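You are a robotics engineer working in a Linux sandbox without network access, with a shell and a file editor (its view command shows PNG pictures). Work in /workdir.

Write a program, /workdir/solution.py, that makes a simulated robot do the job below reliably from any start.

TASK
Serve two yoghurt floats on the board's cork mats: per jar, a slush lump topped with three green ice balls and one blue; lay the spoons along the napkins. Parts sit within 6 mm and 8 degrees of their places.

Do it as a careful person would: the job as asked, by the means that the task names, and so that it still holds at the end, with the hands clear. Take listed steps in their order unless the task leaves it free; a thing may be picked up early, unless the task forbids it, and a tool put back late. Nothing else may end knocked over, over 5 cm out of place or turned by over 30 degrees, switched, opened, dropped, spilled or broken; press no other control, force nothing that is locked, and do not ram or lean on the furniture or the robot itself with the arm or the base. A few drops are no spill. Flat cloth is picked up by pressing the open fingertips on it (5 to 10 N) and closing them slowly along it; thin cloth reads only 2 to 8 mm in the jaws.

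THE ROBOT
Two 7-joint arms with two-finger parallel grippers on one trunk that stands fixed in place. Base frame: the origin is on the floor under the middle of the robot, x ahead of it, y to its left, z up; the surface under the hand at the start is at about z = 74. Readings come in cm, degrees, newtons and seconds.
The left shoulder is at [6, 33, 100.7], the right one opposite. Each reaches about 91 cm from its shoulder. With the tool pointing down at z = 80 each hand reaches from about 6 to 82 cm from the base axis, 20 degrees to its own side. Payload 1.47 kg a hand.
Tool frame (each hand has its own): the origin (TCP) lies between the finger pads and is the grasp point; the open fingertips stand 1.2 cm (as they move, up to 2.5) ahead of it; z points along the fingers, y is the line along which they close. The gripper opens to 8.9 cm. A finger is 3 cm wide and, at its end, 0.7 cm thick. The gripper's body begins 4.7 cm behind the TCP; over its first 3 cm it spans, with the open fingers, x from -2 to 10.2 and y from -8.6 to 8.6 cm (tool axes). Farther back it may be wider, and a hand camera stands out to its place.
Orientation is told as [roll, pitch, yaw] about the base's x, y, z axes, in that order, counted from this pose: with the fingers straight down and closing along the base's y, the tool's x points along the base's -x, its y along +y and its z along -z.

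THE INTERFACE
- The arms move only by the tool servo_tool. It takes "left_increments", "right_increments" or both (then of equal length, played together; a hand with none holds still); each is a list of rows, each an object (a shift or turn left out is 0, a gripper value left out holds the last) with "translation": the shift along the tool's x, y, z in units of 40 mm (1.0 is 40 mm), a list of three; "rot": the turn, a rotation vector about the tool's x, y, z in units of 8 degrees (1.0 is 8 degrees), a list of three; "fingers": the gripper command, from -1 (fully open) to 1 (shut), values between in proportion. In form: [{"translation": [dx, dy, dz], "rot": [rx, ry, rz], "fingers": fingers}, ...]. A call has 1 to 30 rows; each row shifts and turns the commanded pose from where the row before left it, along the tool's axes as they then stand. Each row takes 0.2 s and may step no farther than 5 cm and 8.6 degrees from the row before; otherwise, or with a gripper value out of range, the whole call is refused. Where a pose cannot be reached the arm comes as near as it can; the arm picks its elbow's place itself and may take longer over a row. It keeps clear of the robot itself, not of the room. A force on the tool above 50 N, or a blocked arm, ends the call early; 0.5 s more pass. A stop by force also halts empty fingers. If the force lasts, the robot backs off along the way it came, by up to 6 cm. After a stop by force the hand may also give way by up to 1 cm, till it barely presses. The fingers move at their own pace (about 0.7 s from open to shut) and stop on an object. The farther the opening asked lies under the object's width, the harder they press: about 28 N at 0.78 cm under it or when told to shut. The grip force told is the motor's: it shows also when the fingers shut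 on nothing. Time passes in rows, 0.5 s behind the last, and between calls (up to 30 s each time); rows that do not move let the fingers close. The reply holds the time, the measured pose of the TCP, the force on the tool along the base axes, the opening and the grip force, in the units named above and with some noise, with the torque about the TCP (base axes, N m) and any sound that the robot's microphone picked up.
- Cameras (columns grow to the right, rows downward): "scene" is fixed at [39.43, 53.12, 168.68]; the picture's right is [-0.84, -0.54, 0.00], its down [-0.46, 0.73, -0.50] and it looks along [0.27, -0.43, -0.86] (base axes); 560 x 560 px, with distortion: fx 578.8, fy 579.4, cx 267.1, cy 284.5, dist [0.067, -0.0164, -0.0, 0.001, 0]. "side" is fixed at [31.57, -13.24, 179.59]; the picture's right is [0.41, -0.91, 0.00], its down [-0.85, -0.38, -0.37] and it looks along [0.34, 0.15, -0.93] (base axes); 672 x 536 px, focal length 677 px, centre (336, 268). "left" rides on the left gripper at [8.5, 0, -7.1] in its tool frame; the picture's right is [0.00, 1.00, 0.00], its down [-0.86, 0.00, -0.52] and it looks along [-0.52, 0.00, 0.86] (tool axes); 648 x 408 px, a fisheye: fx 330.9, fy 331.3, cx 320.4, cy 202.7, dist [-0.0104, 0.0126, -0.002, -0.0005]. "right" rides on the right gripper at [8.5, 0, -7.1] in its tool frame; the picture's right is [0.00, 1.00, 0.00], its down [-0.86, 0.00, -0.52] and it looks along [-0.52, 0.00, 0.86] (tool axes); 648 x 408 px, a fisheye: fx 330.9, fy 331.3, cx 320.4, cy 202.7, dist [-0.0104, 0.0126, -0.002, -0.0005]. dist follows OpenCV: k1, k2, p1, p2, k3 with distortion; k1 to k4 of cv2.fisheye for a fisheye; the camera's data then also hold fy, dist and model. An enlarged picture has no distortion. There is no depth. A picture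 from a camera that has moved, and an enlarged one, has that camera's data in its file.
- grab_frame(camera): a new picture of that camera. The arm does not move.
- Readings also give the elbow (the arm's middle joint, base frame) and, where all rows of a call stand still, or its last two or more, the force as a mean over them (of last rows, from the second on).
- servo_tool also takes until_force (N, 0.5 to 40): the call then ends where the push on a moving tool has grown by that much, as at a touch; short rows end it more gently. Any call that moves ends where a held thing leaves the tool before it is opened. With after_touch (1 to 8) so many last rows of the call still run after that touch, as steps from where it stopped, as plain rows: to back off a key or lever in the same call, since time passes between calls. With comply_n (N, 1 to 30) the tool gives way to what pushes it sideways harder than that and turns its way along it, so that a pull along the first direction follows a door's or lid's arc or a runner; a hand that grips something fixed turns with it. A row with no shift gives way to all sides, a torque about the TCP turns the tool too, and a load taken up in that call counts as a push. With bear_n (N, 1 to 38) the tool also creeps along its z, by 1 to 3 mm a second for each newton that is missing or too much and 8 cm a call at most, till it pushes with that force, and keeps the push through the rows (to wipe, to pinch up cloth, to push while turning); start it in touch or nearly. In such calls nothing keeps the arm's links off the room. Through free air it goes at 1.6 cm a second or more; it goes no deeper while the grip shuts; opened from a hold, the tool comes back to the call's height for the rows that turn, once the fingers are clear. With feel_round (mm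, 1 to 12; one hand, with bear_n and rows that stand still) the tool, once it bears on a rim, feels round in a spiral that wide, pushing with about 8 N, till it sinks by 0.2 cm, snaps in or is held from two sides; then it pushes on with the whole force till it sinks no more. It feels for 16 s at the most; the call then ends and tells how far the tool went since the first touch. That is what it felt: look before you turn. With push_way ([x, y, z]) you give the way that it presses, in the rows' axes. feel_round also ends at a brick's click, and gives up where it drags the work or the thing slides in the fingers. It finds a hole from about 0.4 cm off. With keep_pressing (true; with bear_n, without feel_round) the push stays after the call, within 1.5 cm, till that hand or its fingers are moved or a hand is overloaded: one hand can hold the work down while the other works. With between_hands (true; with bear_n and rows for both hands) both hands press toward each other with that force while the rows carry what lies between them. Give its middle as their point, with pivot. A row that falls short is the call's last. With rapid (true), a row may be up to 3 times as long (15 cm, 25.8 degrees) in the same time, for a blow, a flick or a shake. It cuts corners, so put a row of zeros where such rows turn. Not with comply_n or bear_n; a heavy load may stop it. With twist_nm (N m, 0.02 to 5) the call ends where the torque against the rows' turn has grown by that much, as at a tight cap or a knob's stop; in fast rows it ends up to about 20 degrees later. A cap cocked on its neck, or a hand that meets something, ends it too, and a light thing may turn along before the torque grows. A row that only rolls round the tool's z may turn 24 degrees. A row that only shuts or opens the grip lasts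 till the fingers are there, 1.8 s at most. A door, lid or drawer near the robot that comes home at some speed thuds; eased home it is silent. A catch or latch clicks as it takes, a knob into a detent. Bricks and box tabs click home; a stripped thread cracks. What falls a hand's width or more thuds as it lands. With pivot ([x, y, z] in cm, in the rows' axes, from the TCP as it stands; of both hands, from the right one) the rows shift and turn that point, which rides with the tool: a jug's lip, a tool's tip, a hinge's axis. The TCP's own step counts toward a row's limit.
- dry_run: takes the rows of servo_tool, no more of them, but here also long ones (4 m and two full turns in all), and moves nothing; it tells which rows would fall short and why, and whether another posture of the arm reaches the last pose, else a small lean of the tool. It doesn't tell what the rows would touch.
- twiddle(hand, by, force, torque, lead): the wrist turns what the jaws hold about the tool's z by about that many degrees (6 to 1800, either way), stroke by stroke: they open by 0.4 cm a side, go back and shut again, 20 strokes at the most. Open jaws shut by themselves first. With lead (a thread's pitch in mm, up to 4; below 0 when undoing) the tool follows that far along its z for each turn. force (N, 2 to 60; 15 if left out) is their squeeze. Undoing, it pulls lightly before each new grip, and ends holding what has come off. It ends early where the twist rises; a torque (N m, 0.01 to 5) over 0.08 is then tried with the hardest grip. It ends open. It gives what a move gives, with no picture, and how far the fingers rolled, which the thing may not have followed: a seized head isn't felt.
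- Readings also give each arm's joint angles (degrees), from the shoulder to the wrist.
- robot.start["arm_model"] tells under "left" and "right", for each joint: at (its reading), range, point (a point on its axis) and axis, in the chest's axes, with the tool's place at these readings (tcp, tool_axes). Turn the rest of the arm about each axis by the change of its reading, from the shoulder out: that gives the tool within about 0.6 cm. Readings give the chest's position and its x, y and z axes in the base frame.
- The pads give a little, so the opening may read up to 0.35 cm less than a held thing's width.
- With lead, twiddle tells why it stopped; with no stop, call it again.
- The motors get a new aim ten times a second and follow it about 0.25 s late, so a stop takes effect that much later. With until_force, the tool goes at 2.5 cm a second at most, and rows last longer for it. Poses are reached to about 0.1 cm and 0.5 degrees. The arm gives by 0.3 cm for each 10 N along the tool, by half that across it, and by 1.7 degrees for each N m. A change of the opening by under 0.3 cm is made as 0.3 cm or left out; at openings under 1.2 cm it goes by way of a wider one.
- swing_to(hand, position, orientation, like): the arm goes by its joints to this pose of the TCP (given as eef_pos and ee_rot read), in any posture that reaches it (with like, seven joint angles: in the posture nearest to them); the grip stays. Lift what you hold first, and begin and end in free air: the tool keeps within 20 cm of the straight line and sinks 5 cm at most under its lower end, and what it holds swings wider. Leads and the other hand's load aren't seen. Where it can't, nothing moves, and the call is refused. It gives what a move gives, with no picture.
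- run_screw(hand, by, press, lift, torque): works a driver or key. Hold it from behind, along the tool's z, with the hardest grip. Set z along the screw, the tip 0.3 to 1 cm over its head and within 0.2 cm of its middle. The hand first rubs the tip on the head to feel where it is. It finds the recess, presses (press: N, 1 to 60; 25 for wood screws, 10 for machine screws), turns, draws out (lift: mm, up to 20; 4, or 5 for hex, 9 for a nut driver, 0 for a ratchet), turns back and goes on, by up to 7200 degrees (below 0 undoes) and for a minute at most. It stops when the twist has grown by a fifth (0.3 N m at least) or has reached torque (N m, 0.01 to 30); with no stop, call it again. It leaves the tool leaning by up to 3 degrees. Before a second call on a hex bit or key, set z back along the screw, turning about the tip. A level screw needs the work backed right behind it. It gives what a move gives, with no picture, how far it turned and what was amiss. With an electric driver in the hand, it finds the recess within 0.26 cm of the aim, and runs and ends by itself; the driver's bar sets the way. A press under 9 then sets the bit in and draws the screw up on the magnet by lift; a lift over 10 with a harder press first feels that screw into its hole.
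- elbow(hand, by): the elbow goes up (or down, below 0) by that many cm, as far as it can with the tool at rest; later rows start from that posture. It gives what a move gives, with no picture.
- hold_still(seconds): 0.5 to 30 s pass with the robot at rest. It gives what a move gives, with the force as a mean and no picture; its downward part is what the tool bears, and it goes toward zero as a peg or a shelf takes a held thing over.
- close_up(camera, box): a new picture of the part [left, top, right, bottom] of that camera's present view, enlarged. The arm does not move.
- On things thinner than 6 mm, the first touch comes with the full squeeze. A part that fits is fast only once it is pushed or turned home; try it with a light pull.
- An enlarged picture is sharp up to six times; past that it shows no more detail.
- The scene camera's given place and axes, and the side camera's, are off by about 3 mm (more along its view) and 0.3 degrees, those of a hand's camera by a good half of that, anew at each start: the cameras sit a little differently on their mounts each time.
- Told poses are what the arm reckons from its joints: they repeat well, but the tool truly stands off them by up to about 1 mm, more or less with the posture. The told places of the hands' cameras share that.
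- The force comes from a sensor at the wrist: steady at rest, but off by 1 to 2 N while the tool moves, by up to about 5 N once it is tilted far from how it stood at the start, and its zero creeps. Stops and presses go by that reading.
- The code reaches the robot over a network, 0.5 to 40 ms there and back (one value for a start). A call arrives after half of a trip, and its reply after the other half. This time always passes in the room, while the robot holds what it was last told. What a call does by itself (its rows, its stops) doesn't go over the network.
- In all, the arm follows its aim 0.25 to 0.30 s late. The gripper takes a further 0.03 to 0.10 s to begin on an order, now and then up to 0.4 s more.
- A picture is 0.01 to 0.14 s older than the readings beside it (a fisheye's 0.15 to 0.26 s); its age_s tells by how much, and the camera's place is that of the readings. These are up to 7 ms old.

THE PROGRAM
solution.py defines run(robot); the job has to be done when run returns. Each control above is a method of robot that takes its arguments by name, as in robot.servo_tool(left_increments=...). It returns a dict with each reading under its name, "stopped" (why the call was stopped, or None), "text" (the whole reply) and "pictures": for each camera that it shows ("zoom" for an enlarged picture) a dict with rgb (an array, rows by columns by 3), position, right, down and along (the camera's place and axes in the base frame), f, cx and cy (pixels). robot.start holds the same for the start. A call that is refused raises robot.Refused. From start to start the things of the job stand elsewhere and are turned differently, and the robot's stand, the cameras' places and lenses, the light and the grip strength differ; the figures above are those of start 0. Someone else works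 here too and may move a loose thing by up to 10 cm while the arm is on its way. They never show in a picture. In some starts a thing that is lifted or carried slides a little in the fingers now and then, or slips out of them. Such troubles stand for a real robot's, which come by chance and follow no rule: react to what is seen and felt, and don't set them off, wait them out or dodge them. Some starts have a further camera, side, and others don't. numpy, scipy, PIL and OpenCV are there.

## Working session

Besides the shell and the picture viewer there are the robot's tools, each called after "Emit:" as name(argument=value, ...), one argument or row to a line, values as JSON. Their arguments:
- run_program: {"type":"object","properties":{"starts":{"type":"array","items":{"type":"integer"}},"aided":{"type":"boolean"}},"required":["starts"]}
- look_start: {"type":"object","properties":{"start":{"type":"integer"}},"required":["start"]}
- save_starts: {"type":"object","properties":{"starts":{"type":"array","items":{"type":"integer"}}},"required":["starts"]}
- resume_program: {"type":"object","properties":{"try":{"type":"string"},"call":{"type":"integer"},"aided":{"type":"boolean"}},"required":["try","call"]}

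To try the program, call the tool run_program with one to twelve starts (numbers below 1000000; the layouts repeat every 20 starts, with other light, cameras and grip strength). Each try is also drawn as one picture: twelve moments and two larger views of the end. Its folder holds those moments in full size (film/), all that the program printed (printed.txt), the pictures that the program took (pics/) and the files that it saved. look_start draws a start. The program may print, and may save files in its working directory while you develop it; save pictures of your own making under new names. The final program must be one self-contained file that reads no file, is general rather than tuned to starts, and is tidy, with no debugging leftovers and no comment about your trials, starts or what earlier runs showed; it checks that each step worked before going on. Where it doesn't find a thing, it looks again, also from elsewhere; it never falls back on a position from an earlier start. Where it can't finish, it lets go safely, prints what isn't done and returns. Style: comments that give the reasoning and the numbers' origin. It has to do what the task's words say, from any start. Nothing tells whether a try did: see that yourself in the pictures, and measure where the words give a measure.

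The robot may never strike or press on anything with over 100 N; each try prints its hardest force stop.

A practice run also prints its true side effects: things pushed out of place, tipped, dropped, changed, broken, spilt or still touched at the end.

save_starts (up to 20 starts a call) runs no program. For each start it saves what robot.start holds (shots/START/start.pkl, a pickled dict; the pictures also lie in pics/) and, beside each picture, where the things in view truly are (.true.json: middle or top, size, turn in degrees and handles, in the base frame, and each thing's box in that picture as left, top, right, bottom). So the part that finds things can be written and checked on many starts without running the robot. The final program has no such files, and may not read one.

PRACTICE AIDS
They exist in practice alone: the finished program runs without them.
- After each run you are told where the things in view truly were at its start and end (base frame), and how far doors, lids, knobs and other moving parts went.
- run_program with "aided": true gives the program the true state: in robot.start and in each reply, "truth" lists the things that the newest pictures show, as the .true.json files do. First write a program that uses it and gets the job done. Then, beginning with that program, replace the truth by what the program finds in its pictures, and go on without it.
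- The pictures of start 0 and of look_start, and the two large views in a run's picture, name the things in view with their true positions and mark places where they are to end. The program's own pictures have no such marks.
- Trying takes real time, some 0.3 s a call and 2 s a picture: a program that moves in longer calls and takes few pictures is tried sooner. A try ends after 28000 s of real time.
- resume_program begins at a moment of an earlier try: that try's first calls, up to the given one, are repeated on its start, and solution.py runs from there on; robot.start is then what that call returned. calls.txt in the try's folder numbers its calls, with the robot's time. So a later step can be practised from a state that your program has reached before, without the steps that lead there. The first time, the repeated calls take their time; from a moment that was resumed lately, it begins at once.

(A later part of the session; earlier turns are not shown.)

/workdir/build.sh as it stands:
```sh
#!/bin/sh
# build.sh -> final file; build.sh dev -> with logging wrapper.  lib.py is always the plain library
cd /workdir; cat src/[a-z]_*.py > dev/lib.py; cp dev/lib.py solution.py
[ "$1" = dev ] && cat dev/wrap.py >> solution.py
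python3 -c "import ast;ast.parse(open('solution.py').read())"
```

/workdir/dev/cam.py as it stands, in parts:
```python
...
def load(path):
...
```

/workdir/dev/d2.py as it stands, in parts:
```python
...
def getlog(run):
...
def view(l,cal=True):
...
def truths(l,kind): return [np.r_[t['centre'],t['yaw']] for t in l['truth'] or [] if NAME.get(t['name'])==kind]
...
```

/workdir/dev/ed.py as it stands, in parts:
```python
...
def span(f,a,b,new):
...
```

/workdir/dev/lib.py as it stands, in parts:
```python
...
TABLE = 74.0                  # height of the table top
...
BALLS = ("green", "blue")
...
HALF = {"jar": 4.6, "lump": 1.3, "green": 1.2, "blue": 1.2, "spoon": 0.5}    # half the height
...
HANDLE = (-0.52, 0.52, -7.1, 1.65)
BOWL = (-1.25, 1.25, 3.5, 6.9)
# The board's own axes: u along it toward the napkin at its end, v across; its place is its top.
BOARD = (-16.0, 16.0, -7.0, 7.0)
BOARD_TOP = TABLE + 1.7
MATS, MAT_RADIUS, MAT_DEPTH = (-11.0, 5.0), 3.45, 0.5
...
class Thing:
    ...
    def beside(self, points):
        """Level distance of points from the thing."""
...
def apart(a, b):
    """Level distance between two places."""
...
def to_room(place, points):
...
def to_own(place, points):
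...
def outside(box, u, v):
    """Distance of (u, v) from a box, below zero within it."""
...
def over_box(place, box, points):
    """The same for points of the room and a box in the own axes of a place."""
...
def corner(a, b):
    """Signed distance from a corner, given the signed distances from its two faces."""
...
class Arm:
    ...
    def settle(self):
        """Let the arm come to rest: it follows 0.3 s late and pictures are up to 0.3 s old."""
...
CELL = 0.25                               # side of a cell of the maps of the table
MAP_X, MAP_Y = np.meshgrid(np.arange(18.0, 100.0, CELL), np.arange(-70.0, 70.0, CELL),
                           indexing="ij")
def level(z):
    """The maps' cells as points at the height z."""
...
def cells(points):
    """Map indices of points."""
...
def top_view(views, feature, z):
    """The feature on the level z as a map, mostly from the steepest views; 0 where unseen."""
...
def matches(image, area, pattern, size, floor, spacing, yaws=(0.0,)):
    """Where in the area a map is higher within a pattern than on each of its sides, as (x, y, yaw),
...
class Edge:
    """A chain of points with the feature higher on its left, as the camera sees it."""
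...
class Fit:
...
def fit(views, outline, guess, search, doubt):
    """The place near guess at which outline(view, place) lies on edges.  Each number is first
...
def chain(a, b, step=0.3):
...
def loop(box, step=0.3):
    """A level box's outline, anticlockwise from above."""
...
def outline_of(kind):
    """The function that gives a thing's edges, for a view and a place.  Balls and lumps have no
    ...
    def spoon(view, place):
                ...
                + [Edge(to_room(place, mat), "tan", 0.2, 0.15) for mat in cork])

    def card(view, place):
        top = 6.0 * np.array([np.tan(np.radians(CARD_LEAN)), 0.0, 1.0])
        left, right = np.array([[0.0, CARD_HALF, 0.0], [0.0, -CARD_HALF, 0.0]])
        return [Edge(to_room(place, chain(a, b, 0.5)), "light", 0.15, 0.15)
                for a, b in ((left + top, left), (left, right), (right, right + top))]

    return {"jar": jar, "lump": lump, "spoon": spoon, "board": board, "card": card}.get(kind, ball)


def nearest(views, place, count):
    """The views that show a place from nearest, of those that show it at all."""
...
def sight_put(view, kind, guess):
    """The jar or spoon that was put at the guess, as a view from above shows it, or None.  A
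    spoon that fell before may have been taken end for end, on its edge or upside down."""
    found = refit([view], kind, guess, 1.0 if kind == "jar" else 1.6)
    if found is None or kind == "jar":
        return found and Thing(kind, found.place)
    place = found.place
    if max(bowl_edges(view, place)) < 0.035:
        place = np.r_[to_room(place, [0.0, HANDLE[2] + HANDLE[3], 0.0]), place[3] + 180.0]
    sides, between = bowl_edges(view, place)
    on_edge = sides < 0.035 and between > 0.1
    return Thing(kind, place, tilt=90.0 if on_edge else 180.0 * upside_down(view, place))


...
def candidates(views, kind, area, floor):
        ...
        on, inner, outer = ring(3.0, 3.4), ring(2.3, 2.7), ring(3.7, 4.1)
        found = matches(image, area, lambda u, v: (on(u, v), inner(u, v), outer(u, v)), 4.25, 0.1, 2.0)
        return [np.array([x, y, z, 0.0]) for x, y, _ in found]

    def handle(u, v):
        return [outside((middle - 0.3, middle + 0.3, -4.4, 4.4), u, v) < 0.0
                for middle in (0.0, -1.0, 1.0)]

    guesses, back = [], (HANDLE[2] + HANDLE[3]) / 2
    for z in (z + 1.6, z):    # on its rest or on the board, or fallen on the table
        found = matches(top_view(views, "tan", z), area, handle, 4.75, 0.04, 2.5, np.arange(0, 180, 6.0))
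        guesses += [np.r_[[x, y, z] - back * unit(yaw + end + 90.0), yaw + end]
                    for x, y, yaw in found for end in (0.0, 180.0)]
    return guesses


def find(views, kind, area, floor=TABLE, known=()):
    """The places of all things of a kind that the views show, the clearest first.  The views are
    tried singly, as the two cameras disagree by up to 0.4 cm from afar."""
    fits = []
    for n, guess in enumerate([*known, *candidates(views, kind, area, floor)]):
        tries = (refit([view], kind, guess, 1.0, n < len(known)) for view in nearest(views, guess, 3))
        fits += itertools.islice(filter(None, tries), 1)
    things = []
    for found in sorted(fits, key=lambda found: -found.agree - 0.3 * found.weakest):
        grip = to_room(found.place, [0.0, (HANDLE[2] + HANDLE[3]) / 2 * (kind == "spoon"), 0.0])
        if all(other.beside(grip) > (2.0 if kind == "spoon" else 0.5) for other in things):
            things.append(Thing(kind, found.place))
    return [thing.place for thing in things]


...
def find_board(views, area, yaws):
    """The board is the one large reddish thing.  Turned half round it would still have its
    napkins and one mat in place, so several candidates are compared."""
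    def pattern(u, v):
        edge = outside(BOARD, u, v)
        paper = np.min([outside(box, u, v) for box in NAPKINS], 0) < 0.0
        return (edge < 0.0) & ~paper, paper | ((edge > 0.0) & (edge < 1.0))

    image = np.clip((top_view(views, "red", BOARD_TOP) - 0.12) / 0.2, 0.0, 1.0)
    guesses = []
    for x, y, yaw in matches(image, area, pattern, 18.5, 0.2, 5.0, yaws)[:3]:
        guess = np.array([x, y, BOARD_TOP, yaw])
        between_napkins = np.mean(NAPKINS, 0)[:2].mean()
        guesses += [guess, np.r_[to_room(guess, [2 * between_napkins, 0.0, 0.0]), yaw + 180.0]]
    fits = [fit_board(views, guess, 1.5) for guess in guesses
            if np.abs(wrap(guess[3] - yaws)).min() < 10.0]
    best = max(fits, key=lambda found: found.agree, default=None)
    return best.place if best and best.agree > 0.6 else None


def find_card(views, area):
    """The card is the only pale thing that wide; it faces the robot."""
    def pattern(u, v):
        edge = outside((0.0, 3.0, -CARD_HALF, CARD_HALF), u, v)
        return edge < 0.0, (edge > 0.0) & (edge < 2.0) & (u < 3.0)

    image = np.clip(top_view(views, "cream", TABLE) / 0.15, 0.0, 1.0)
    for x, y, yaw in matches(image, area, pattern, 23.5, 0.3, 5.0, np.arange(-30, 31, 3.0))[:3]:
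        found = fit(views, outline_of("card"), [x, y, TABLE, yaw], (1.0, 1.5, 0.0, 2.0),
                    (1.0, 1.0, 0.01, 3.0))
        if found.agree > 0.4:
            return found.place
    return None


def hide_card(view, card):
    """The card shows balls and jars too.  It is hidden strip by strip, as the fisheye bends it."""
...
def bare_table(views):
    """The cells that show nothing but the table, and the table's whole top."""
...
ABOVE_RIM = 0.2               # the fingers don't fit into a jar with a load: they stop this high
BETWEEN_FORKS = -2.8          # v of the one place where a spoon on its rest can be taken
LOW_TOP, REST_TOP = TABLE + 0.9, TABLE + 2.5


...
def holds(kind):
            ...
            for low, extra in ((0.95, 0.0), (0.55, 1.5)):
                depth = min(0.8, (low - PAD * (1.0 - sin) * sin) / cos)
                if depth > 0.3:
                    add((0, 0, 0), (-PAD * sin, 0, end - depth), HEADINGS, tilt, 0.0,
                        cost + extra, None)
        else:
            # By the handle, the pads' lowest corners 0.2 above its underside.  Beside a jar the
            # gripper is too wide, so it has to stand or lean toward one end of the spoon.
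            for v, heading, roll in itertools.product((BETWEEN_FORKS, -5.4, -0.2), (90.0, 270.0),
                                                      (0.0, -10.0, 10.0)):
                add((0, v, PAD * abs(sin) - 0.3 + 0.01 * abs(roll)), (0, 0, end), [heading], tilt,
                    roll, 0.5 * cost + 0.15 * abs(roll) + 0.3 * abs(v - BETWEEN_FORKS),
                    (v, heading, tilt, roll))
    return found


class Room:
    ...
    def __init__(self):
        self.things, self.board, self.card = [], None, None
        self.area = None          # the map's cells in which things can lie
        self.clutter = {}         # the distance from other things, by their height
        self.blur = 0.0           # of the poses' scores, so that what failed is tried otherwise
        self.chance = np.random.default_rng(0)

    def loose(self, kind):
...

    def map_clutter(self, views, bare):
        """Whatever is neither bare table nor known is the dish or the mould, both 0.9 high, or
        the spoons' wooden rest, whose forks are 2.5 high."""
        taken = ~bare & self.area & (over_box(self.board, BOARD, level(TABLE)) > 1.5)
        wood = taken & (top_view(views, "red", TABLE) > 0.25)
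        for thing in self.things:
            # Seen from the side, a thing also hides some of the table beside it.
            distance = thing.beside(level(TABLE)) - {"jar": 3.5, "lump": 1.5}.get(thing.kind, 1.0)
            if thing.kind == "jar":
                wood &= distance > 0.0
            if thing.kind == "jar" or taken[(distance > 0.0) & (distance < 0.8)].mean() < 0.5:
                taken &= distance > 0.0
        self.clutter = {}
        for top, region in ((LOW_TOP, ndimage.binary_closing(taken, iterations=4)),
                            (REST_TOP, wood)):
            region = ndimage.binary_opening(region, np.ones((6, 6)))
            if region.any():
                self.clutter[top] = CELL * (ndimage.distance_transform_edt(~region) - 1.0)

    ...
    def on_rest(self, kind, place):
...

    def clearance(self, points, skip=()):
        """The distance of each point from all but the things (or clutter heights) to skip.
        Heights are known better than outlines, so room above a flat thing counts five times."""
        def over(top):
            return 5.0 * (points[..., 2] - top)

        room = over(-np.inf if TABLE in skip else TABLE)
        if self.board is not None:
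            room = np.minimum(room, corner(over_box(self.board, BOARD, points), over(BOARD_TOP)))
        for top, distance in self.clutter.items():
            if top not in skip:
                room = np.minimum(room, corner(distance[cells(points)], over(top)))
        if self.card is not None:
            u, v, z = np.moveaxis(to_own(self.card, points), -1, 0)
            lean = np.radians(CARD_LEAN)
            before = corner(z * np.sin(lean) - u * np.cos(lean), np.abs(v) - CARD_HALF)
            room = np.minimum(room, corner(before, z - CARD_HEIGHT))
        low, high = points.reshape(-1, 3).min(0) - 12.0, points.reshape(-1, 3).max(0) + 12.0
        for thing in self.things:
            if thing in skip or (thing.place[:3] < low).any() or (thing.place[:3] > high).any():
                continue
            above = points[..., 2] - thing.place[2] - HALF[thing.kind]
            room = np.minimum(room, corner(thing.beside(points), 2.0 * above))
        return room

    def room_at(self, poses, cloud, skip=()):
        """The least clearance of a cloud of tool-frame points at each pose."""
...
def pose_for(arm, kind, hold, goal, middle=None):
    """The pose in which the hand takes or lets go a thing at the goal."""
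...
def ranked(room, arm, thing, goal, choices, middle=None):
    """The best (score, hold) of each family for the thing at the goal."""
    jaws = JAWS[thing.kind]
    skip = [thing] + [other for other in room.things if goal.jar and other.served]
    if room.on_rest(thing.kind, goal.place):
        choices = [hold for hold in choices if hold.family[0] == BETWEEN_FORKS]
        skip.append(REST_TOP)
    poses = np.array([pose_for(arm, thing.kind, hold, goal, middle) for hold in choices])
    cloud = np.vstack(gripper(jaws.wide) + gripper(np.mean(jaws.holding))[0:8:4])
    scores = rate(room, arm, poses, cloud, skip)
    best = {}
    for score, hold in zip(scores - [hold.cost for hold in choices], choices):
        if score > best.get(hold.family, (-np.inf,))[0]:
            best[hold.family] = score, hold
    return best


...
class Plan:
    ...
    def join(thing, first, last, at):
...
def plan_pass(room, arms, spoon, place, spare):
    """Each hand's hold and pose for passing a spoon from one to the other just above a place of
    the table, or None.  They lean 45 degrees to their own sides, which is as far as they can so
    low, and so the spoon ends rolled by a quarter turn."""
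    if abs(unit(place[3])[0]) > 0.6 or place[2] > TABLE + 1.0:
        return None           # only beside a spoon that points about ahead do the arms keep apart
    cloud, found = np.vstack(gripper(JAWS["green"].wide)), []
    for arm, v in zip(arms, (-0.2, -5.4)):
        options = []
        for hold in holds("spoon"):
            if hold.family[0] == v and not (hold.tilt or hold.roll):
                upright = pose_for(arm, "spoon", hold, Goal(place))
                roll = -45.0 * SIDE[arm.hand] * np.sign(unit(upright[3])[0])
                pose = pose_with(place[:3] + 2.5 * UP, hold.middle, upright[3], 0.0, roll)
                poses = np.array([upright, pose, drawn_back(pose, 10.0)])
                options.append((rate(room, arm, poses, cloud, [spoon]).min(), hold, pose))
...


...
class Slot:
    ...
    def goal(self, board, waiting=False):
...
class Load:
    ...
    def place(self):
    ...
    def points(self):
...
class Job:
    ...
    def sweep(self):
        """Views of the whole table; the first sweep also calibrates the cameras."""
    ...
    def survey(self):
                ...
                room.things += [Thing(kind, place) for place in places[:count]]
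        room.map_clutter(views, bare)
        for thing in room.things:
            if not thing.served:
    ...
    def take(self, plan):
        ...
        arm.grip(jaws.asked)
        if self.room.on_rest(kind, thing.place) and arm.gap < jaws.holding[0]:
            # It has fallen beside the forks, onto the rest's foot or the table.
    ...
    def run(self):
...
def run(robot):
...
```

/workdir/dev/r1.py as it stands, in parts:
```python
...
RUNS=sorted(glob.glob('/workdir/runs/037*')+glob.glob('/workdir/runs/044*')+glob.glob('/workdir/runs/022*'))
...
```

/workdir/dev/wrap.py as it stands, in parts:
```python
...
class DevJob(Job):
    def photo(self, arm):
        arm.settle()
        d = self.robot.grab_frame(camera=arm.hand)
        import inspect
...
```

View /tmp/a.png

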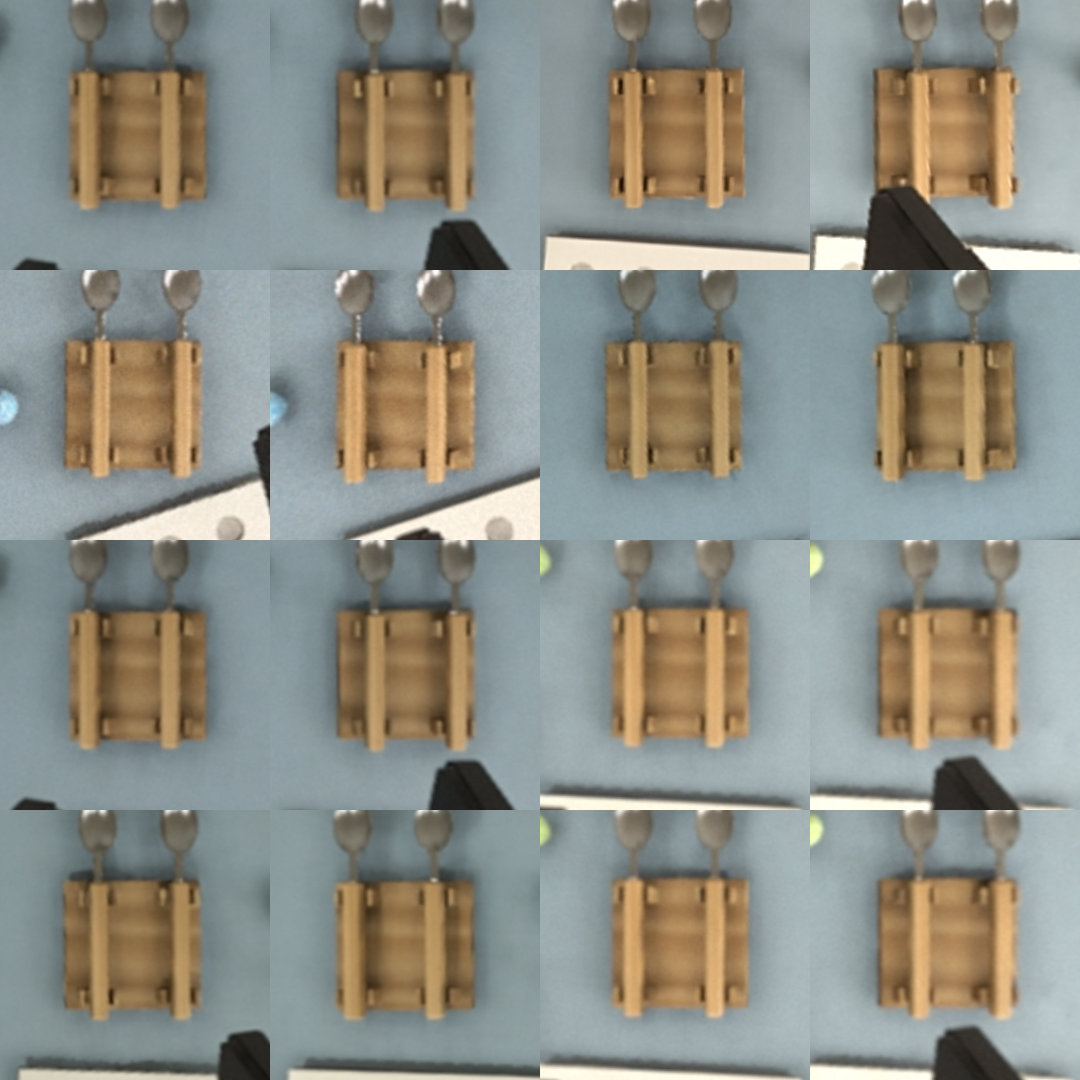

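```bash
cd /workdir/dev && python3 - <<'E'
import json,glob
for s in range(20):
    T={}
    for f in glob.glob(f'/workdir/shots/{s}/pics/*.true.json'):
        d=json.load(open(f))
        for t in (d if isinstance(d,list) else d.get('things',d)): T[(t['name'],tuple(t['centre']))]=t
    print(s,[(k[1],t['yaw']) for k,t in T.items() if 'spoon' in k[0]], sorted({k[0] for k in T if not any(w in k[0] for w in ('ball ','spoon','jar','lump','board')) and not k[0].endswith('ball')}))
E
```

```text
0 [((76.9, -18.6, 76.1), -97.0), ((76.2, -23.8, 76.1), -97.0)] []
1 [((80.7, -15.7, 76.1), -92.0), ((80.5, -20.9, 76.1), -92.0)] []
2 [((75.5, -23.3, 76.1), -91.0), ((75.3, -28.5, 76.1), -91.0)] ['slush dish']
3 [((73.1, -20.2, 76.1), -104.0), ((71.8, -25.2, 76.1), -104.0)] ['slush dish']
4 [((75.3, -20.5, 76.1), -87.0), ((75.6, -25.7, 76.1), -87.0)] []
5 [((73.9, -23.3, 76.1), -95.0), ((73.5, -28.4, 76.1), -95.0)] ['slush dish']
6 [((70.8, -23.1, 76.1), -81.0), ((71.6, -28.3, 76.1), -81.0)] []
7 [((73.7, -20.1, 76.1), -98.0), ((73.0, -25.2, 76.1), -98.0)] []
8 [((70.1, -30.6, 76.1), -86.0), ((70.5, -35.7, 76.1), -86.0)] []
9 [((71.4, -26.4, 76.1), -87.0), ((71.6, -31.6, 76.1), -87.0)] []
10 [((71.0, -20.9, 76.1), -108.0), ((69.4, -25.8, 76.1), -108.0)] []
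11 [((80.8, -5.4, 76.1), -75.0), ((82.1, -10.4, 76.1), -75.0)] []
12 [((74.1, -17.9, 76.1), -100.0), ((73.2, -23.1, 76.1), -100.0)] ['slush dish']
13 [((71.1, -21.4, 76.1), -90.0), ((71.1, -26.6, 76.1), -90.0)] []
14 [((77.5, -26.5, 76.1), -77.0), ((78.7, -31.5, 76.1), -77.0)] ['slush dish']
15 [((74.4, -25.3, 76.1), -84.0), ((75.0, -30.4, 76.1), -84.0)] []
16 [((75.3, -12.2, 76.1), -99.0), ((74.5, -17.4, 76.1), -99.0)] []
17 [((71.2, -31.0, 76.1), -110.0), ((69.4, -35.9, 76.1), -110.0)] []
18 [((71.3, -19.8, 76.1), -88.0), ((71.5, -25.0, 76.1), -88.0)] ['slush dish']
19 [((71.1, -29.7, 76.1), -99.0), ((70.3, -34.8, 76.1), -99.0)] ['slush dish']
```

```bash
cd /workdir && cp -r src src_044 && python3 - <<'E'
import sys;sys.path.insert(0,'dev');from ed import *
sub(A,'''# The board's own axes''','''# The spoons' rest has their axes; its place is the middle of its foot.  A handle lies in two forks.
REST = (-4.5, 4.5, -4.3, 4.3)
FORKS = [(u - 1.2, u + 1.2, v - 0.5, v + 0.5) for u in (-2.6, 2.6) for v in (-3.5, 3.05)]
REST_TOP, SADDLE, FORK_TOP = TABLE + 0.8, TABLE + 1.6, TABLE + 2.2
LOW_TOP = TABLE + 0.9         # the top of the dish and of the mould
# The board's own axes''')
sub(D,'''    def card(view, place):''','''    def rest(view, place):
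        return [Edge(to_room(place, loop(REST)), "red", 0.2, 0.15)]

    def card(view, place):''')
sub(D,'''    return {"jar": jar, "lump": lump, "spoon": spoon, "board": board, "card": card}.get(kind, ball)''',
'''    return dict(jar=jar, lump=lump, spoon=spoon, board=board, rest=rest, card=card).get(kind, ball)''')
sub(D,'''def find_card(views, area):''','''def find_rest(views, area, yaw):
    """Off the board, the rest is the only wooden thing that large.  It is all but square, so its
    yaw has to be known roughly."""
    def pattern(u, v):
        edge = outside(REST, u, v)
        return edge < 0.0, (edge > 0.5) & (edge < 1.5)

    z = (TABLE + REST_TOP) / 2
    image = np.clip((top_view(views, "red", z) - 0.12) / 0.2, 0.0, 1.0)
    for x, y, turn in matches(image, area, pattern, 8.0, 0.5, 5.0, yaw + np.arange(-42, 43, 6.0))[:3]:
        guess = np.array([x, y, z, turn])
        found = fit(nearest(views, guess, 2), outline_of("rest"), guess, (0.8, 0.8, 0.0, 6.0),
                    (1.0, 1.0, 0.01, 5.0))
        if found.agree > 0.5:
            return found.place
    return None


def find_card(views, area):''')
E
./build.sh dev; cat > dev/r2.py <<'E'
from r1 import *
def one(run):
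    log=getlog(run);out=[]
    idx=[k for k,l in enumerate(log) if 'sweep' in l['by']][::8]
    sp=None
    for i in (idx[0],idx[-1]) if len(idx)>1 else idx:
        views=[view(l) for l in log[i:i+8]] if i else sweep(log)
        bare,area=S.bare_table(views);card=S.find_card(views,area)
        area&=S.over_box(card,(0,99,-21,21),S.level(74.))>1
        for v in views: S.hide_card(v,card)
        b=[truths(l,'board')[0] for l in log[i:] if truths(l,'board')][0]
        area&=S.over_box(b,S.BOARD,S.level(74.))>3
        if sp is None:
            sp=np.array(list({tuple(t) for l in log[:8] for t in truths(l,'spoon')}))
            T=np.r_[S.to_room(sp.mean(0),[0,-2.4,0]),sp[0,3]]
        t0=time.time();p=S.find_rest(views,area,T[3]+20)
        if p is None: out.append(f'{run[-12:]} {i} NONE');continue
        f=S.fit(S.nearest(views,p,2),S.outline_of('rest'),p,(0,0,0,0),(1,1,.01,5))
        out.append(f'{run[-12:]} {i} n{len(sp)} {S.to_own(T,p[:3])[:2]} {p[3]-T[3]:.1f} agree {f.agree:.2f} {time.time()-t0:.1f}s')
    return out
if __name__=='__main__':
    for o in Pool(2).imap(one,RUNS[8:]): print(' | '.join(o))
E
cd dev; nproc; python3 r2.py
```

```text
2
037_start106 0 n2 [0.26 0.04] 0.0 agree 0.68 0.3s
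037_start148 0 n2 [0.07 0.16] 0.5 agree 0.83 0.4s
037_start169 0 n2 [0.38 0.17] 0.1 agree 0.70 0.4s | 037_start169 90 n2 [0.35 0.19] 0.5 agree 0.86 0.4s
037_start190 0 n2 [-0.29  0.07] -0.2 agree 0.68 0.3s
037_start274 0 n2 [ 0.04 -0.16] -0.3 agree 0.71 0.4s
037_start295 0 n2 [-0.44 -0.07] -0.1 agree 0.68 0.3s
037_start316 0 n2 [-0.16 -0.06] 0.6 agree 0.80 0.4s | 037_start316 15 n2 [-0.16 -0.04] 0.5 agree 0.81 0.4s
037_start337 0 n2 [-0.1  0. ] 0.2 agree 0.73 0.3s | 037_start337 108 n2 [-0.1   0.02] 0.3 agree 0.79 0.4s
037_start358 0 n2 [-0.3   0.02] 0.3 agree 0.68 0.4s
037_start379 0 n2 [0.11 0.11] 0.5 agree 0.80 0.4s | 037_start379 82 n2 [0.12 0.11] 0.5 agree 0.80 0.4s
037_start400 0 n2 [-0.31 -0.06] -0.2 agree 0.71 0.4s
037_start421 0 n2 [ 0.05 -0.1 ] 0.3 agree 0.74 0.4s
044_start169 0 n2 [0.38 0.17] -0.1 agree 0.72 0.4s | 044_start169 298 n2 [0.84 0.19] 2.3 agree 0.78 0.4s
044_start337 0 n2 [-0.13 -0.01] 0.2 agree 0.79 0.4s | 044_start337 366 n2 [ 0.79 -0.74] -4.5 agree 0.86 0.3s
044_start442 0 n2 [ 0.22 -0.08] -0.7 agree 0.68 0.4s | 044_start442 264 n2 [ 0.2  -0.09] -0.5 agree 0.75 0.4s
044_start463 0 n2 [0.32 0.05] -0.2 agree 0.68 0.4s | 044_start463 296 n2 [-0.   -0.02] -2.2 agree 0.71 0.4s
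044_start484 0 n2 [-0.19 -0.18] 0.3 agree 0.69 0.3s | 044_start484 171 n2 [ 0.39 -0.06] -0.0 agree 0.74 0.4s
044_start505 0 n2 [-0.12 -0.05] -0.2 agree 0.68 0.4s | 044_start505 55 n2 [-0.05 -0.06] -0.1 agree 0.68 0.3s
044_start526 0 n2 [-0.33 -0.02] 0.0 agree 0.67 0.4s | 044_start526 11 n2 [-0.32 -0.  ] -0.2 agree 0.68 0.4s
044_start547 0 n2 [ 0.41 -0.15] -0.2 agree 0.68 0.4s | 044_start547 123 n2 [-0.05 -0.13] -0.1 agree 0.78 0.3s
044_start568 0 n2 [0.07 0.08] 0.6 agree 0.83 0.3s | 044_start568 85 n2 [0.08 0.09] 0.6 agree 0.84 0.4s
044_start590 0 n2 [ 0.12 -0.04] -0.1 agree 0.67 0.4s | 044_start590 263 n2 [ 0.11 -0.04] -0.3 agree 0.73 0.4s
044_start611 0 n2 [ 0.01 -0.13] -0.2 agree 0.82 0.3s | 044_start611 20 n2 [ 0.01 -0.14] -0.3 agree 0.85 0.3s
044_start632 0 n2 [-0.04  0.04] 0.4 agree 0.77 0.4s | 044_start632 287 n2 [-0.08  0.02] 0.4 agree 0.83 0.3s
```

```bash
cd /workdir && python3 - <<'E'
import sys;sys.path.insert(0,'dev');from ed import *
sub(D,'''        return [Edge(to_room(place, loop(REST)), "red", 0.2, 0.15)]''','''        points = to_room(place, loop(REST))       # on the camera's side, its lower edge shows
        points[over_box(place, REST, points + 0.001 * (view.eye - points)) > 0.0, 2] = TABLE
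        return [Edge(points, "red", 0.2, 0.1)]''')
sub(D,'''    z = (TABLE + REST_TOP) / 2
    image = np.clip((top_view(views, "red", z) - 0.12) / 0.2, 0.0, 1.0)''','''    image = np.clip((top_view(views, "red", REST_TOP) - 0.12) / 0.2, 0.0, 1.0)''')
sub(D,"guess = np.array([x, y, z, turn])","guess = np.array([x, y, REST_TOP, turn])")
sub(A,"its place is the middle of its foot.","its place is the top of its foot.")
E
./build.sh dev; cd dev;  python3 r2.py | cut -c5-
```

```text
start106 0 NONE
start148 0 n2 [0.09 0.13] -0.2 agree 0.54 0.4s
start169 0 n2 [0.28 0.01] 0.1 agree 0.52 0.4s | 037_start169 90 n2 [0.29 0.32] 0.4 agree 0.54 0.4s
start190 0 n2 [-0.09  0.01] -0.3 agree 0.54 0.4s
start274 0 n2 [-0.04 -0.23] -0.3 agree 0.57 0.4s
start295 0 n2 [-0.1  -0.29] 0.2 agree 0.55 0.4s
start316 0 n2 [-0.21 -0.27] 1.0 agree 0.56 0.4s | 037_start316 15 n2 [-0.25 -0.25] 0.8 agree 0.58 0.3s
start337 0 NONE | 037_start337 108 NONE
start358 0 n2 [-0.13 -0.1 ] 0.2 agree 0.55 0.4s
start379 0 n2 [ 0.14 -0.04] 0.5 agree 0.53 0.4s | 037_start379 82 n2 [ 0.13 -0.04] 0.5 agree 0.53 0.3s
start400 0 n2 [-0.14 -0.36] -0.2 agree 0.53 0.4s
start421 0 n2 [0.13 0.02] 0.2 agree 0.54 0.5s
start169 0 n2 [0.27 0.04] -0.3 agree 0.52 0.3s | 044_start169 298 n2 [0.77 0.25] 2.3 agree 0.54 0.4s
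start337 0 NONE | 044_start337 366 NONE
start442 0 n2 [ 0.01 -0.36] -0.6 agree 0.54 0.4s | 044_start442 264 NONE
start463 0 NONE | 044_start463 296 NONE
start484 0 n2 [ 0.05 -0.46] 0.1 agree 0.53 0.4s | 044_start484 171 NONE
start505 0 n2 [ 0.15 -0.28] 0.0 agree 0.54 0.3s | 044_start505 55 n2 [ 0.19 -0.29] 0.0 agree 0.54 0.4s
start526 0 NONE | 044_start526 11 n2 [-0.05 -0.09] -0.4 agree 0.57 0.4s
start547 0 n2 [ 0.13 -0.34] 0.1 agree 0.53 0.3s | 044_start547 123 NONE
start568 0 NONE | 044_start568 85 NONE
start590 0 n2 [-0.12 -0.09] -0.1 agree 0.53 0.4s | 044_start590 263 NONE
start611 0 NONE | 044_start611 20 NONE
start632 0 n2 [ 0.04 -0.16] 0.4 agree 0.54 0.3s | 044_start632 287 NONE
```

```bash
cd /workdir/dev && cat > r3.py <<'E'
from r1 import *
def one(run):
    log=getlog(run);views=sweep(log)
    sp=np.array(list({tuple(t) for l in log[:8] for t in truths(l,'spoon')}))
    T=np.r_[S.to_room(sp.mean(0),[0,-2.4,0]),sp[0,3]];out=[]
    for feat,step in(('red',.2),('tan',.2)):
      for z in (74.4,74.8):
        for g in (0,.15,.3):
            box=np.array(S.REST)+g*np.array([-1,1,-1,1])
            G=np.r_[T[:2]+[.3,-.3],z,T[3]+2]
            f=S.fit(S.nearest(views,G,2),lambda v,p:[S.Edge(S.to_room(p,S.loop(box)),feat,step,.15)],G,(.8,.8,0,6),(1,1,.01,5))
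            out.append([*S.to_own(T,f.place[:3])[:2],f.agree])
    return out
if __name__=='__main__':
    R=np.array(Pool(2).map(one,RUNS[8:]))
    print(np.c_[R[...,:2].mean(0),R[...,:2].std(0),np.abs(R[...,:2]).max(0),R[...,2].mean(0),R[...,2].min(0)])
E
python3 r3.py
```

```text
[[ 0.    0.03  0.12  0.07  0.2   0.17  0.9   0.81]
 [ 0.01  0.01  0.13  0.08  0.27  0.17  0.93  0.9 ]
 [ 0.04 -0.17  0.21  0.11  0.4   0.35  0.66  0.55]
 [-0.01  0.01  0.13  0.08  0.27  0.17  0.92  0.8 ]
 [-0.   -0.06  0.13  0.09  0.26  0.22  0.92  0.86]
 [ 0.08 -0.21  0.17  0.14  0.37  0.4   0.62  0.55]
 [ 0.02 -0.01  0.12  0.07  0.25  0.17  0.93  0.9 ]
 [ 0.02 -0.08  0.14  0.08  0.27  0.22  0.94  0.85]
 [ 0.1  -0.24  0.25  0.12  0.45  0.42  0.62  0.52]
 [-0.   -0.02  0.13  0.08  0.24  0.17  0.93  0.88]
 [ 0.02 -0.16  0.13  0.09  0.27  0.34  0.82  0.74]
 [ 0.12 -0.3   0.22  0.13  0.44  0.47  0.57  0.52]]
```

```bash
cd /workdir && python3 - <<'E'
import sys;sys.path.insert(0,'dev');from ed import *
span(D,"        points = to_room(place, loop(REST))","\n\n    def card(view",'''        return [Edge(to_room(place, loop(REST)), "red", 0.2, 0.15)]''')
sub(E_,'''BETWEEN_FORKS = -2.8          # v of the one place where a spoon on its rest can be taken
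LOW_TOP, REST_TOP = TABLE + 0.9, TABLE + 2.5
''','''MID_HANDLE = (HANDLE[2] + HANDLE[3]) / 2
''')
sub(E_,'''MID_HANDLE = (HANDLE[2] + HANDLE[3]) / 2
''','')
sub(A,'''BOWL = (-1.25, 1.25, 3.5, 6.9)
''','''BOWL = (-1.25, 1.25, 3.5, 6.9)
MID_HANDLE = (HANDLE[2] + HANDLE[3]) / 2
GRIPS = MID_HANDLE + np.array([-2.6, -1.3, 0.0, 1.3, 2.6])    # the v at which it may be held
''')
sub(D,'''HANDLE[2] + HANDLE[3], 0.0]), place[3] + 180.0]''','''2.0 * MID_HANDLE, 0.0]), place[3] + 180.0]''')
sub(D,'''    guesses, back = [], (HANDLE[2] + HANDLE[3]) / 2
''','''    guesses = []
''')
sub(D,"[x, y, z] - back * unit","[x, y, z] - MID_HANDLE * unit")
sub(D,"(HANDLE[2] + HANDLE[3]) / 2 * (kind","MID_HANDLE * (kind")
sub(E_,'''itertools.product((BETWEEN_FORKS, -5.4, -0.2), (90.0, 270.0),
                                                      (0.0, -10.0, 10.0)):''','''itertools.product(GRIPS, (90.0, 270.0), (0.0, -10.0, 10.0)):''')
sub(E_,"0.3 * abs(v - BETWEEN_FORKS)","0.3 * abs(v - MID_HANDLE)")
sub(E_,"zip(arms, (-0.2, -5.4))","zip(arms, GRIPS[[-1, 0]])")
sub(E_,'''        self.things, self.board, self.card = [], None, None
''','''        self.things = []
        self.board = self.rest = self.card = None
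''')
sub(E_,'''        self.clutter = {}         # the distance from other things, by their height
''','''        self.clutter = np.full(MAP_X.shape, 99.0)         # each cell's distance from other things
''')
span(E_,"    def map_clutter(","    def clearance(",'''    def map_clutter(self, bare):
        """Whatever is neither bare table nor known is the dish or the mould."""
        taken = ~bare & self.area & (over_box(self.board, BOARD, level(TABLE)) > 1.5)
        if self.rest is not None:
            taken &= over_box(self.rest, REST, level(TABLE)) > 1.0
        for thing in self.things:
            # Seen from the side, a thing also hides some of the table beside it.
            distance = thing.beside(level(TABLE)) - {"jar": 3.5, "lump": 1.5}.get(thing.kind, 1.0)
            if thing.kind == "jar" or taken[(distance > 0.0) & (distance < 0.8)].mean() < 0.5:
                taken &= distance > 0.0
        taken = ndimage.binary_opening(ndimage.binary_closing(taken, iterations=4), np.ones((6, 6)))
        self.clutter = CELL * (ndimage.distance_transform_edt(~taken) - 1.0)

    def resting(self, kind, place):
        """The place with the height that a thing has when it lies there."""
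        point = to_room(place, [0.0, MID_HANDLE * (kind == "spoon"), 0.0])
        if over_box(self.board, BOARD, point) < 0.0:
            on_mat = min(apart(to_own(self.board, point), (u, 0.0)) for u in MATS) < (
                2.3 if kind in BALLS else 0.8 if kind == "jar" else 0.0)
            floor = BOARD_TOP - MAT_DEPTH * on_mat
        elif self.rest is not None and over_box(self.rest, REST, point) < 0.0:
            spine = to_room(place, chain((0.0, HANDLE[2], 0.0), (0.0, BOWL[2], 0.0)))
            forks = sum(over_box(self.rest, fork, spine).min() < 0.0 for fork in FORKS)
            floor = SADDLE if kind == "spoon" and forks > 1 else REST_TOP
        elif kind != "jar" and self.clutter[cells(point)] < 0.0:
            floor = LOW_TOP if kind == "spoon" else TABLE + 0.45  # the dish's floor, or a hollow
        else:
            floor = TABLE
        return np.r_[place[:2], floor + HALF[kind], place[3]]

''')
sub(E_,"all but the things (or clutter heights) to skip.","all but the things to skip, among them TABLE.")
span(E_,"        if self.board is not None:\n            room = np.min","        if self.card is not None:\n            u, v, z",'''        room = np.minimum(room, corner(self.clutter[cells(points)], over(LOW_TOP)))
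        if self.board is not None:
            room = np.minimum(room, corner(over_box(self.board, BOARD, points), over(BOARD_TOP)))
        low, high = points.reshape(-1, 3).min(0) - 12.0, points.reshape(-1, 3).max(0) + 12.0

        def near(place):
            return (low < place[:3]).all() and (place[:3] < high).all()

        if self.rest is not None and near(self.rest):
            u, v, _ = np.moveaxis(to_own(self.rest, points), -1, 0)
            forks = np.min([outside(fork, u, v) for fork in FORKS], 0)
            room = np.minimum(room, corner(outside(REST, u, v), over(REST_TOP)))
            room = np.minimum(room, corner(forks, over(FORK_TOP)))
''')
span(E_,"        low, high = points.reshape(-1, 3).min(0) - 12.0, points.reshape(-1, 3).max(0) + 12.0\n        for thing","        return room\n\n    def room_at",'''        for thing in self.things:
            if thing not in skip and near(thing.place):
                above = points[..., 2] - thing.place[2] - HALF[thing.kind]
                room = np.minimum(room, corner(thing.beside(points), 2.0 * above))
''')
span(E_,"    if room.on_rest(thing.kind, goal.place):","    poses = np.array([pose_for(arm, thing.kind","")
span(F,"        if self.room.on_rest(kind, thing.place)","        arm.settle()\n        middle =","")
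sub(F,"        room.map_clutter(views, bare)\n",'''        for yaw in [place[3] for place in [room.rest] + [spoon.place for spoon in room.loose("spoon")]
                    if place is not None][:1]:
            room.rest = find_rest(views, room.area & (over_box(board, BOARD, level(TABLE)) > 3.0), yaw)
        room.map_clutter(bare)
''')
E
grep -n "REST_TOP\|on_rest\|BETWEEN" src/*.py dev/wrap.py dev/inject.py; ./build.sh dev; cd dev;  python3 r2.py | cut -c5- | head -12; cat inject.py; ls
```

```text
src/a_head.py:37:REST_TOP, SADDLE, FORK_TOP = TABLE + 0.8, TABLE + 1.6, TABLE + 2.2
src/d_find.py:247:    image = np.clip((top_view(views, "red", REST_TOP) - 0.12) / 0.2, 0.0, 1.0)
src/d_find.py:249:        guess = np.array([x, y, REST_TOP, turn])
src/e_plan.py:115:            floor = SADDLE if kind == "spoon" and forks > 1 else REST_TOP
src/e_plan.py:140:            room = np.minimum(room, corner(outside(REST, u, v), over(REST_TOP)))
start106 0 n2 [0.08 0.04] 0.1 agree 0.93 0.4s
start148 0 n2 [0.05 0.16] 0.6 agree 0.94 0.4s
start169 0 n2 [0.27 0.16] 0.1 agree 0.92 0.3s | 037_start169 90 n2 [0.27 0.18] 0.4 agree 1.00 0.3s
start190 0 n2 [-0.14  0.05] -0.3 agree 0.93 0.3s
start274 0 n2 [-0.05 -0.08] -0.2 agree 0.90 0.4s
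start295 0 n2 [-0.13 -0.04] -0.3 agree 0.93 0.4s
start316 0 n2 [-0.17 -0.03] 0.5 agree 0.82 0.3s | 037_start316 15 n2 [-0.18 -0.02] 0.5 agree 0.85 0.3s
start337 0 n2 [-0.15  0.01] 0.1 agree 0.94 0.3s | 037_start337 108 n2 [-0.14  0.03] 0.3 agree 0.92 0.3s
start358 0 n2 [-0.15  0.02] 0.4 agree 0.93 0.3s
start379 0 n2 [0.06 0.12] 0.5 agree 0.93 0.3s | 037_start379 82 n2 [0.07 0.12] 0.5 agree 0.94 0.4s
start400 0 n2 [-0.2 -0. ] -0.3 agree 0.80 0.3s
start421 0 n2 [0.13 0.  ] 0.3 agree 0.88 0.3s

# dev: let go of a load on purpose, some rows after it was taken
RNG=None;FUSE=[None];CHANCE={}
_play2=Link.play
def play2(self,ways,gap=None,**o):
    if FUSE[0] is None or JOB.load is None or o or len(ways)>1: return _play2(self,ways,gap,**o)
    (arm,poses),=ways.items()
    if FUSE[0]+3>len(poses):
        FUSE[0]=max(FUSE[0]-len(poses),0);return _play2(self,ways,gap,**o)
    k=FUSE[0];FUSE[0]=None
    if k>26: _play2(self,{arm:poses[:k-26]});poses=poses[k-26:];k=26
    rows=arm.rows(poses[:k+3]);rows[k]['fingers']=float(np.clip(1-2*(arm.gap+1.3)/OPEN,-1,1))
    self.reading=self.robot.servo_tool(**{arm.hand+'_increments':rows});arm.sync()
    JOB.note('INJECT',JOB.load.thing.kind,JOB.load.place())
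    return 'the held thing left the tool'
Link.play=play2
_take2=DevJob.take
def take2(self,plan):
    global JOB,RNG
    JOB=self;FUSE[0]=None
    if RNG is None: RNG=np.random.default_rng(int(abs(self.room.board[0])*1e4)%100000)
    _take2(self,plan)
    if RNG.random()<CHANCE.get(plan.thing.kind,0): FUSE[0]=int(RNG.choice([RNG.integers(2,12),RNG.integers(2,30)]))
DevJob.take=take2
_rel2=DevJob.release
def rel2(self): FUSE[0]=None;_rel2(self)
DevJob.release=rel2
cam.py
d2.py
data.py
drops.py
ed.py
ev.py
inject.py
lib.py
lib0.py
r1.py
r2.py
r3.py
rep.sh
show.py
survey_run.py
t.py
t1.py
t10.py
t2.py
t3.py
t4.py
t5.py
t6.py
t7.py
t8.py
t9.py
t_board.py
t_cal.py
t_cal2.py
t_col.py
t_edge.py
t_edge2.py
t_edge3.py
t_find.py
t_flip.py
t_ldrop.py
t_plan.py
t_reg.py
t_relay.py
t_right.py
t_s148.py
t_shape.py
t_sp.py
t_stroke.py
t_sunk.py
t_tilt.py
t_top.py
wrap.py
x1.py
x2.py
x_dent.py
x_drop.py
x_drop2.py
x_fall.py
x_flip.py
x_lean.py
x_right.py
x_roll.py
x_spoon.py
```

```bash
cd /workdir && python3 - <<'E'
import sys;sys.path.insert(0,'dev');from ed import *
span(F,"        for yaw in [place[3] for place in [room.rest]","        room.map_clutter(bare)",'''        # At first the spoons lie on their rest and tell its yaw.
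        alike = [spoon.place for spoon in room.loose("spoon")] if room.rest is None else [room.rest]
        if alike:
            off_board = room.area & (over_box(board, BOARD, level(TABLE)) > 3.0)
            rest = find_rest(views, off_board, alike[0][3])
            room.rest = room.rest if rest is None else rest
''')
E
./build.sh dev; cat dev/t_plan.py; grep -n "spoon" runs/044_start337/notes.txt | cut -c1-200 | head -20;  grep -n "spoon" runs/037_start337/notes.txt | cut -c1-200 | head
```

```text
from t_find import *
import pickle
class R: pass
def arms_of(s):
    r=R();r.start=pickle.load(open(f'/workdir/shots/{s}/start.pkl','rb'));l=S.Link(r);return [S.Arm(l,h) for h in S.HANDS]
def truth_of(s):
    T={}
    for f in glob.glob(f'/workdir/shots/{s}/pics/*.true.json'):
        d=json.load(open(f));d=d if isinstance(d,list) else d.get('things',d)
        for t in d: T[t['name'],tuple(t['centre'])]=t
    return list(T.values())
def simulate(room,arms):
    b=room.board;out=[];jars=[]
    def do(kind,goal):
        for leg in range(3):
            if not room.loose(kind): out.append(kind[0]+'?');return
            p=S.plan_move(room,arms,room.loose(kind),goal)
            if p is None: out.append(kind[0]+'FAIL');return
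            if kind=='spoon' or p.score<-3 or p.goal is not goal: out.append(f"{kind[0]}{p.arm.hand[0].upper()}{p.hold.tilt:.0f}"+(f"r{p.hold.roll:.0f}" if p.hold.roll else '')+(f"v{p.hold.family[0]}h{p.hold.heading:.0f}" if kind=='spoon' else '')+f"({p.score:.0f})"+('' if p.goal is goal else '>>'))
            p.thing.place=p.goal.place.copy()
            if p.goal is goal: p.thing.served=True;return p.thing
    for u in S.MATS: jars.append(do('jar',S.Goal(np.r_[S.to_room(b,[u,0,4.1]),0])))
    if None in jars: return out
    for j in jars: do('lump',S.Goal(j.place+[0,0,.1,0],j))
    for j in jars:
        for k,a,_ in S.TOPPING: do(k,S.Goal(j.place+np.r_[1.7*S.unit(b[3]+a)+[0,0,2.6],0],j))
    for n in S.NAPKINS: do('spoon',S.Goal(np.r_[S.to_room(b,[n[0]+2,.1,.5]),b[3]]))
    return out
def room_of(vs):
    room=S.Room();bare,room.area=S.bare_table(vs);room.card=S.find_card(vs,room.area);hide_card(vs,room.card)
    room.area&=S.over_box(room.card,(0,99,-21,21),S.level(74))>1
    room.board=S.find_board(vs,room.area)
    room.things=[S.Thing(k,p) for k in ('jar','lump','green','blue','spoon') for p in S.find(vs,k,room.area)]
    room.map_clutter(vs,bare)
    for t in room.things:
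        if t.kind!='spoon': t.place=room.resting(t.kind,t.place)
    return room
if __name__=='__main__':
  if sys.argv[1]=='s':
    ims=[]
    for run in SURVEYS:
        s=int(run.split('start')[1]);t0=time.time();room=room_of(views_of(survey(run)));t1=time.time()
        im=np.dstack([room.area*120]+[(d<=0)*255 for d in room.clutter.values()]);ims.append(np.uint8(im[::-1,::-1]))
        print(s,len(room.things),*simulate(room,arms_of(s)),round(t1-t0),round(time.time()-t1))
    from mont import mont;mont(ims,'/workdir/m.png',4,400)
  else:
    for s in range(20):
        T=truth_of(s);room=S.Room();room.area=S.MAP_X>0
        room.board=[np.r_[t['centre'][:2],75.7,t['yaw']] for t in T if t['name']=='serving board'][0]
        room.things=[S.Thing(NAME[t['name']],np.r_[t['centre'],t['yaw']]) for t in T if t['name'] in NAME and t['name']!='serving board']
        print(s,room.board[[0,1,3]].round(),*simulate(room,arms_of(s)))
217:[141 t1424] plan spoon 1 right [ 69.46 -35.74  76.1  250.  ] (-2.8, 90.0, 24.0, 0.0) 90.0 24.0 -1.63
224:[146 t1464] check spoon 1 [ 0.07  0.19 -0.03 -0.19] 0.0
225:[146 t1464] plan spoon 2 right [ 71.24 -30.8   76.1  249.96] (-2.8, 90.0, 32.0, -10.0) 90.0 32.0 -8.61
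228:TROUBLE the spoon can't be brought to its place
242:[162 t1561] check spoon 1 [ 0.08  0.2  -0.02 -0.21] 0.0
243:[162 t1561] plan spoon 2 right [ 71.22 -31.91  76.1  246.65] (-2.8, 90.0, 40.0, -10.0) 90.0 40.0 -9.11
246:TROUBLE the spoon can't be brought to its place
261:[178 t1669] check spoon 1 [ 0.08  0.2  -0.03 -0.11] 0.0
262:[178 t1669] plan spoon 2 right [ 64.3  -28.51  76.1   63.45] (-2.8, 270.0, 0.0, 0.0) 270.0 0.0 -19.36
263:TROUBLE the spoon is not in the fingers
275:[193 t1757] check spoon 1 [ 0.08  0.19 -0.02 -0.14] 0.0
276:[193 t1757] plan spoon 2 left [61.01 -5.06 76.2   5.44] (-0.2, 270.0, 40.0, 0.0) 270.0 40.0 -26.36
278:TROUBLE the spoon is not where it was
291:[207 t1838] check spoon 1 [ 0.08  0.2  -0.03 -0.09] 0.0
292:[207 t1838] plan spoon 2 right [ 65.93 -29.19  76.1   63.93] (-2.8, 270.0, 8.0, 0.0) 270.0 8.0 -15.43
296:[209 t1876] plan spoon 2 right [  35.08    0.03   75.13 -330.3 ] (-2.8, 90.0, 32.0, -10.0) 90.0 32.0 -8.87
299:TROUBLE the spoon can't be brought to its place
301:TROUBLE the spoon can't be brought to its place
302:TROUBLE the spoon can't be brought to its place
314:[225 t1997] check spoon 1 [ 0.08  0.21 -0.01 -0.18] 0.0
```

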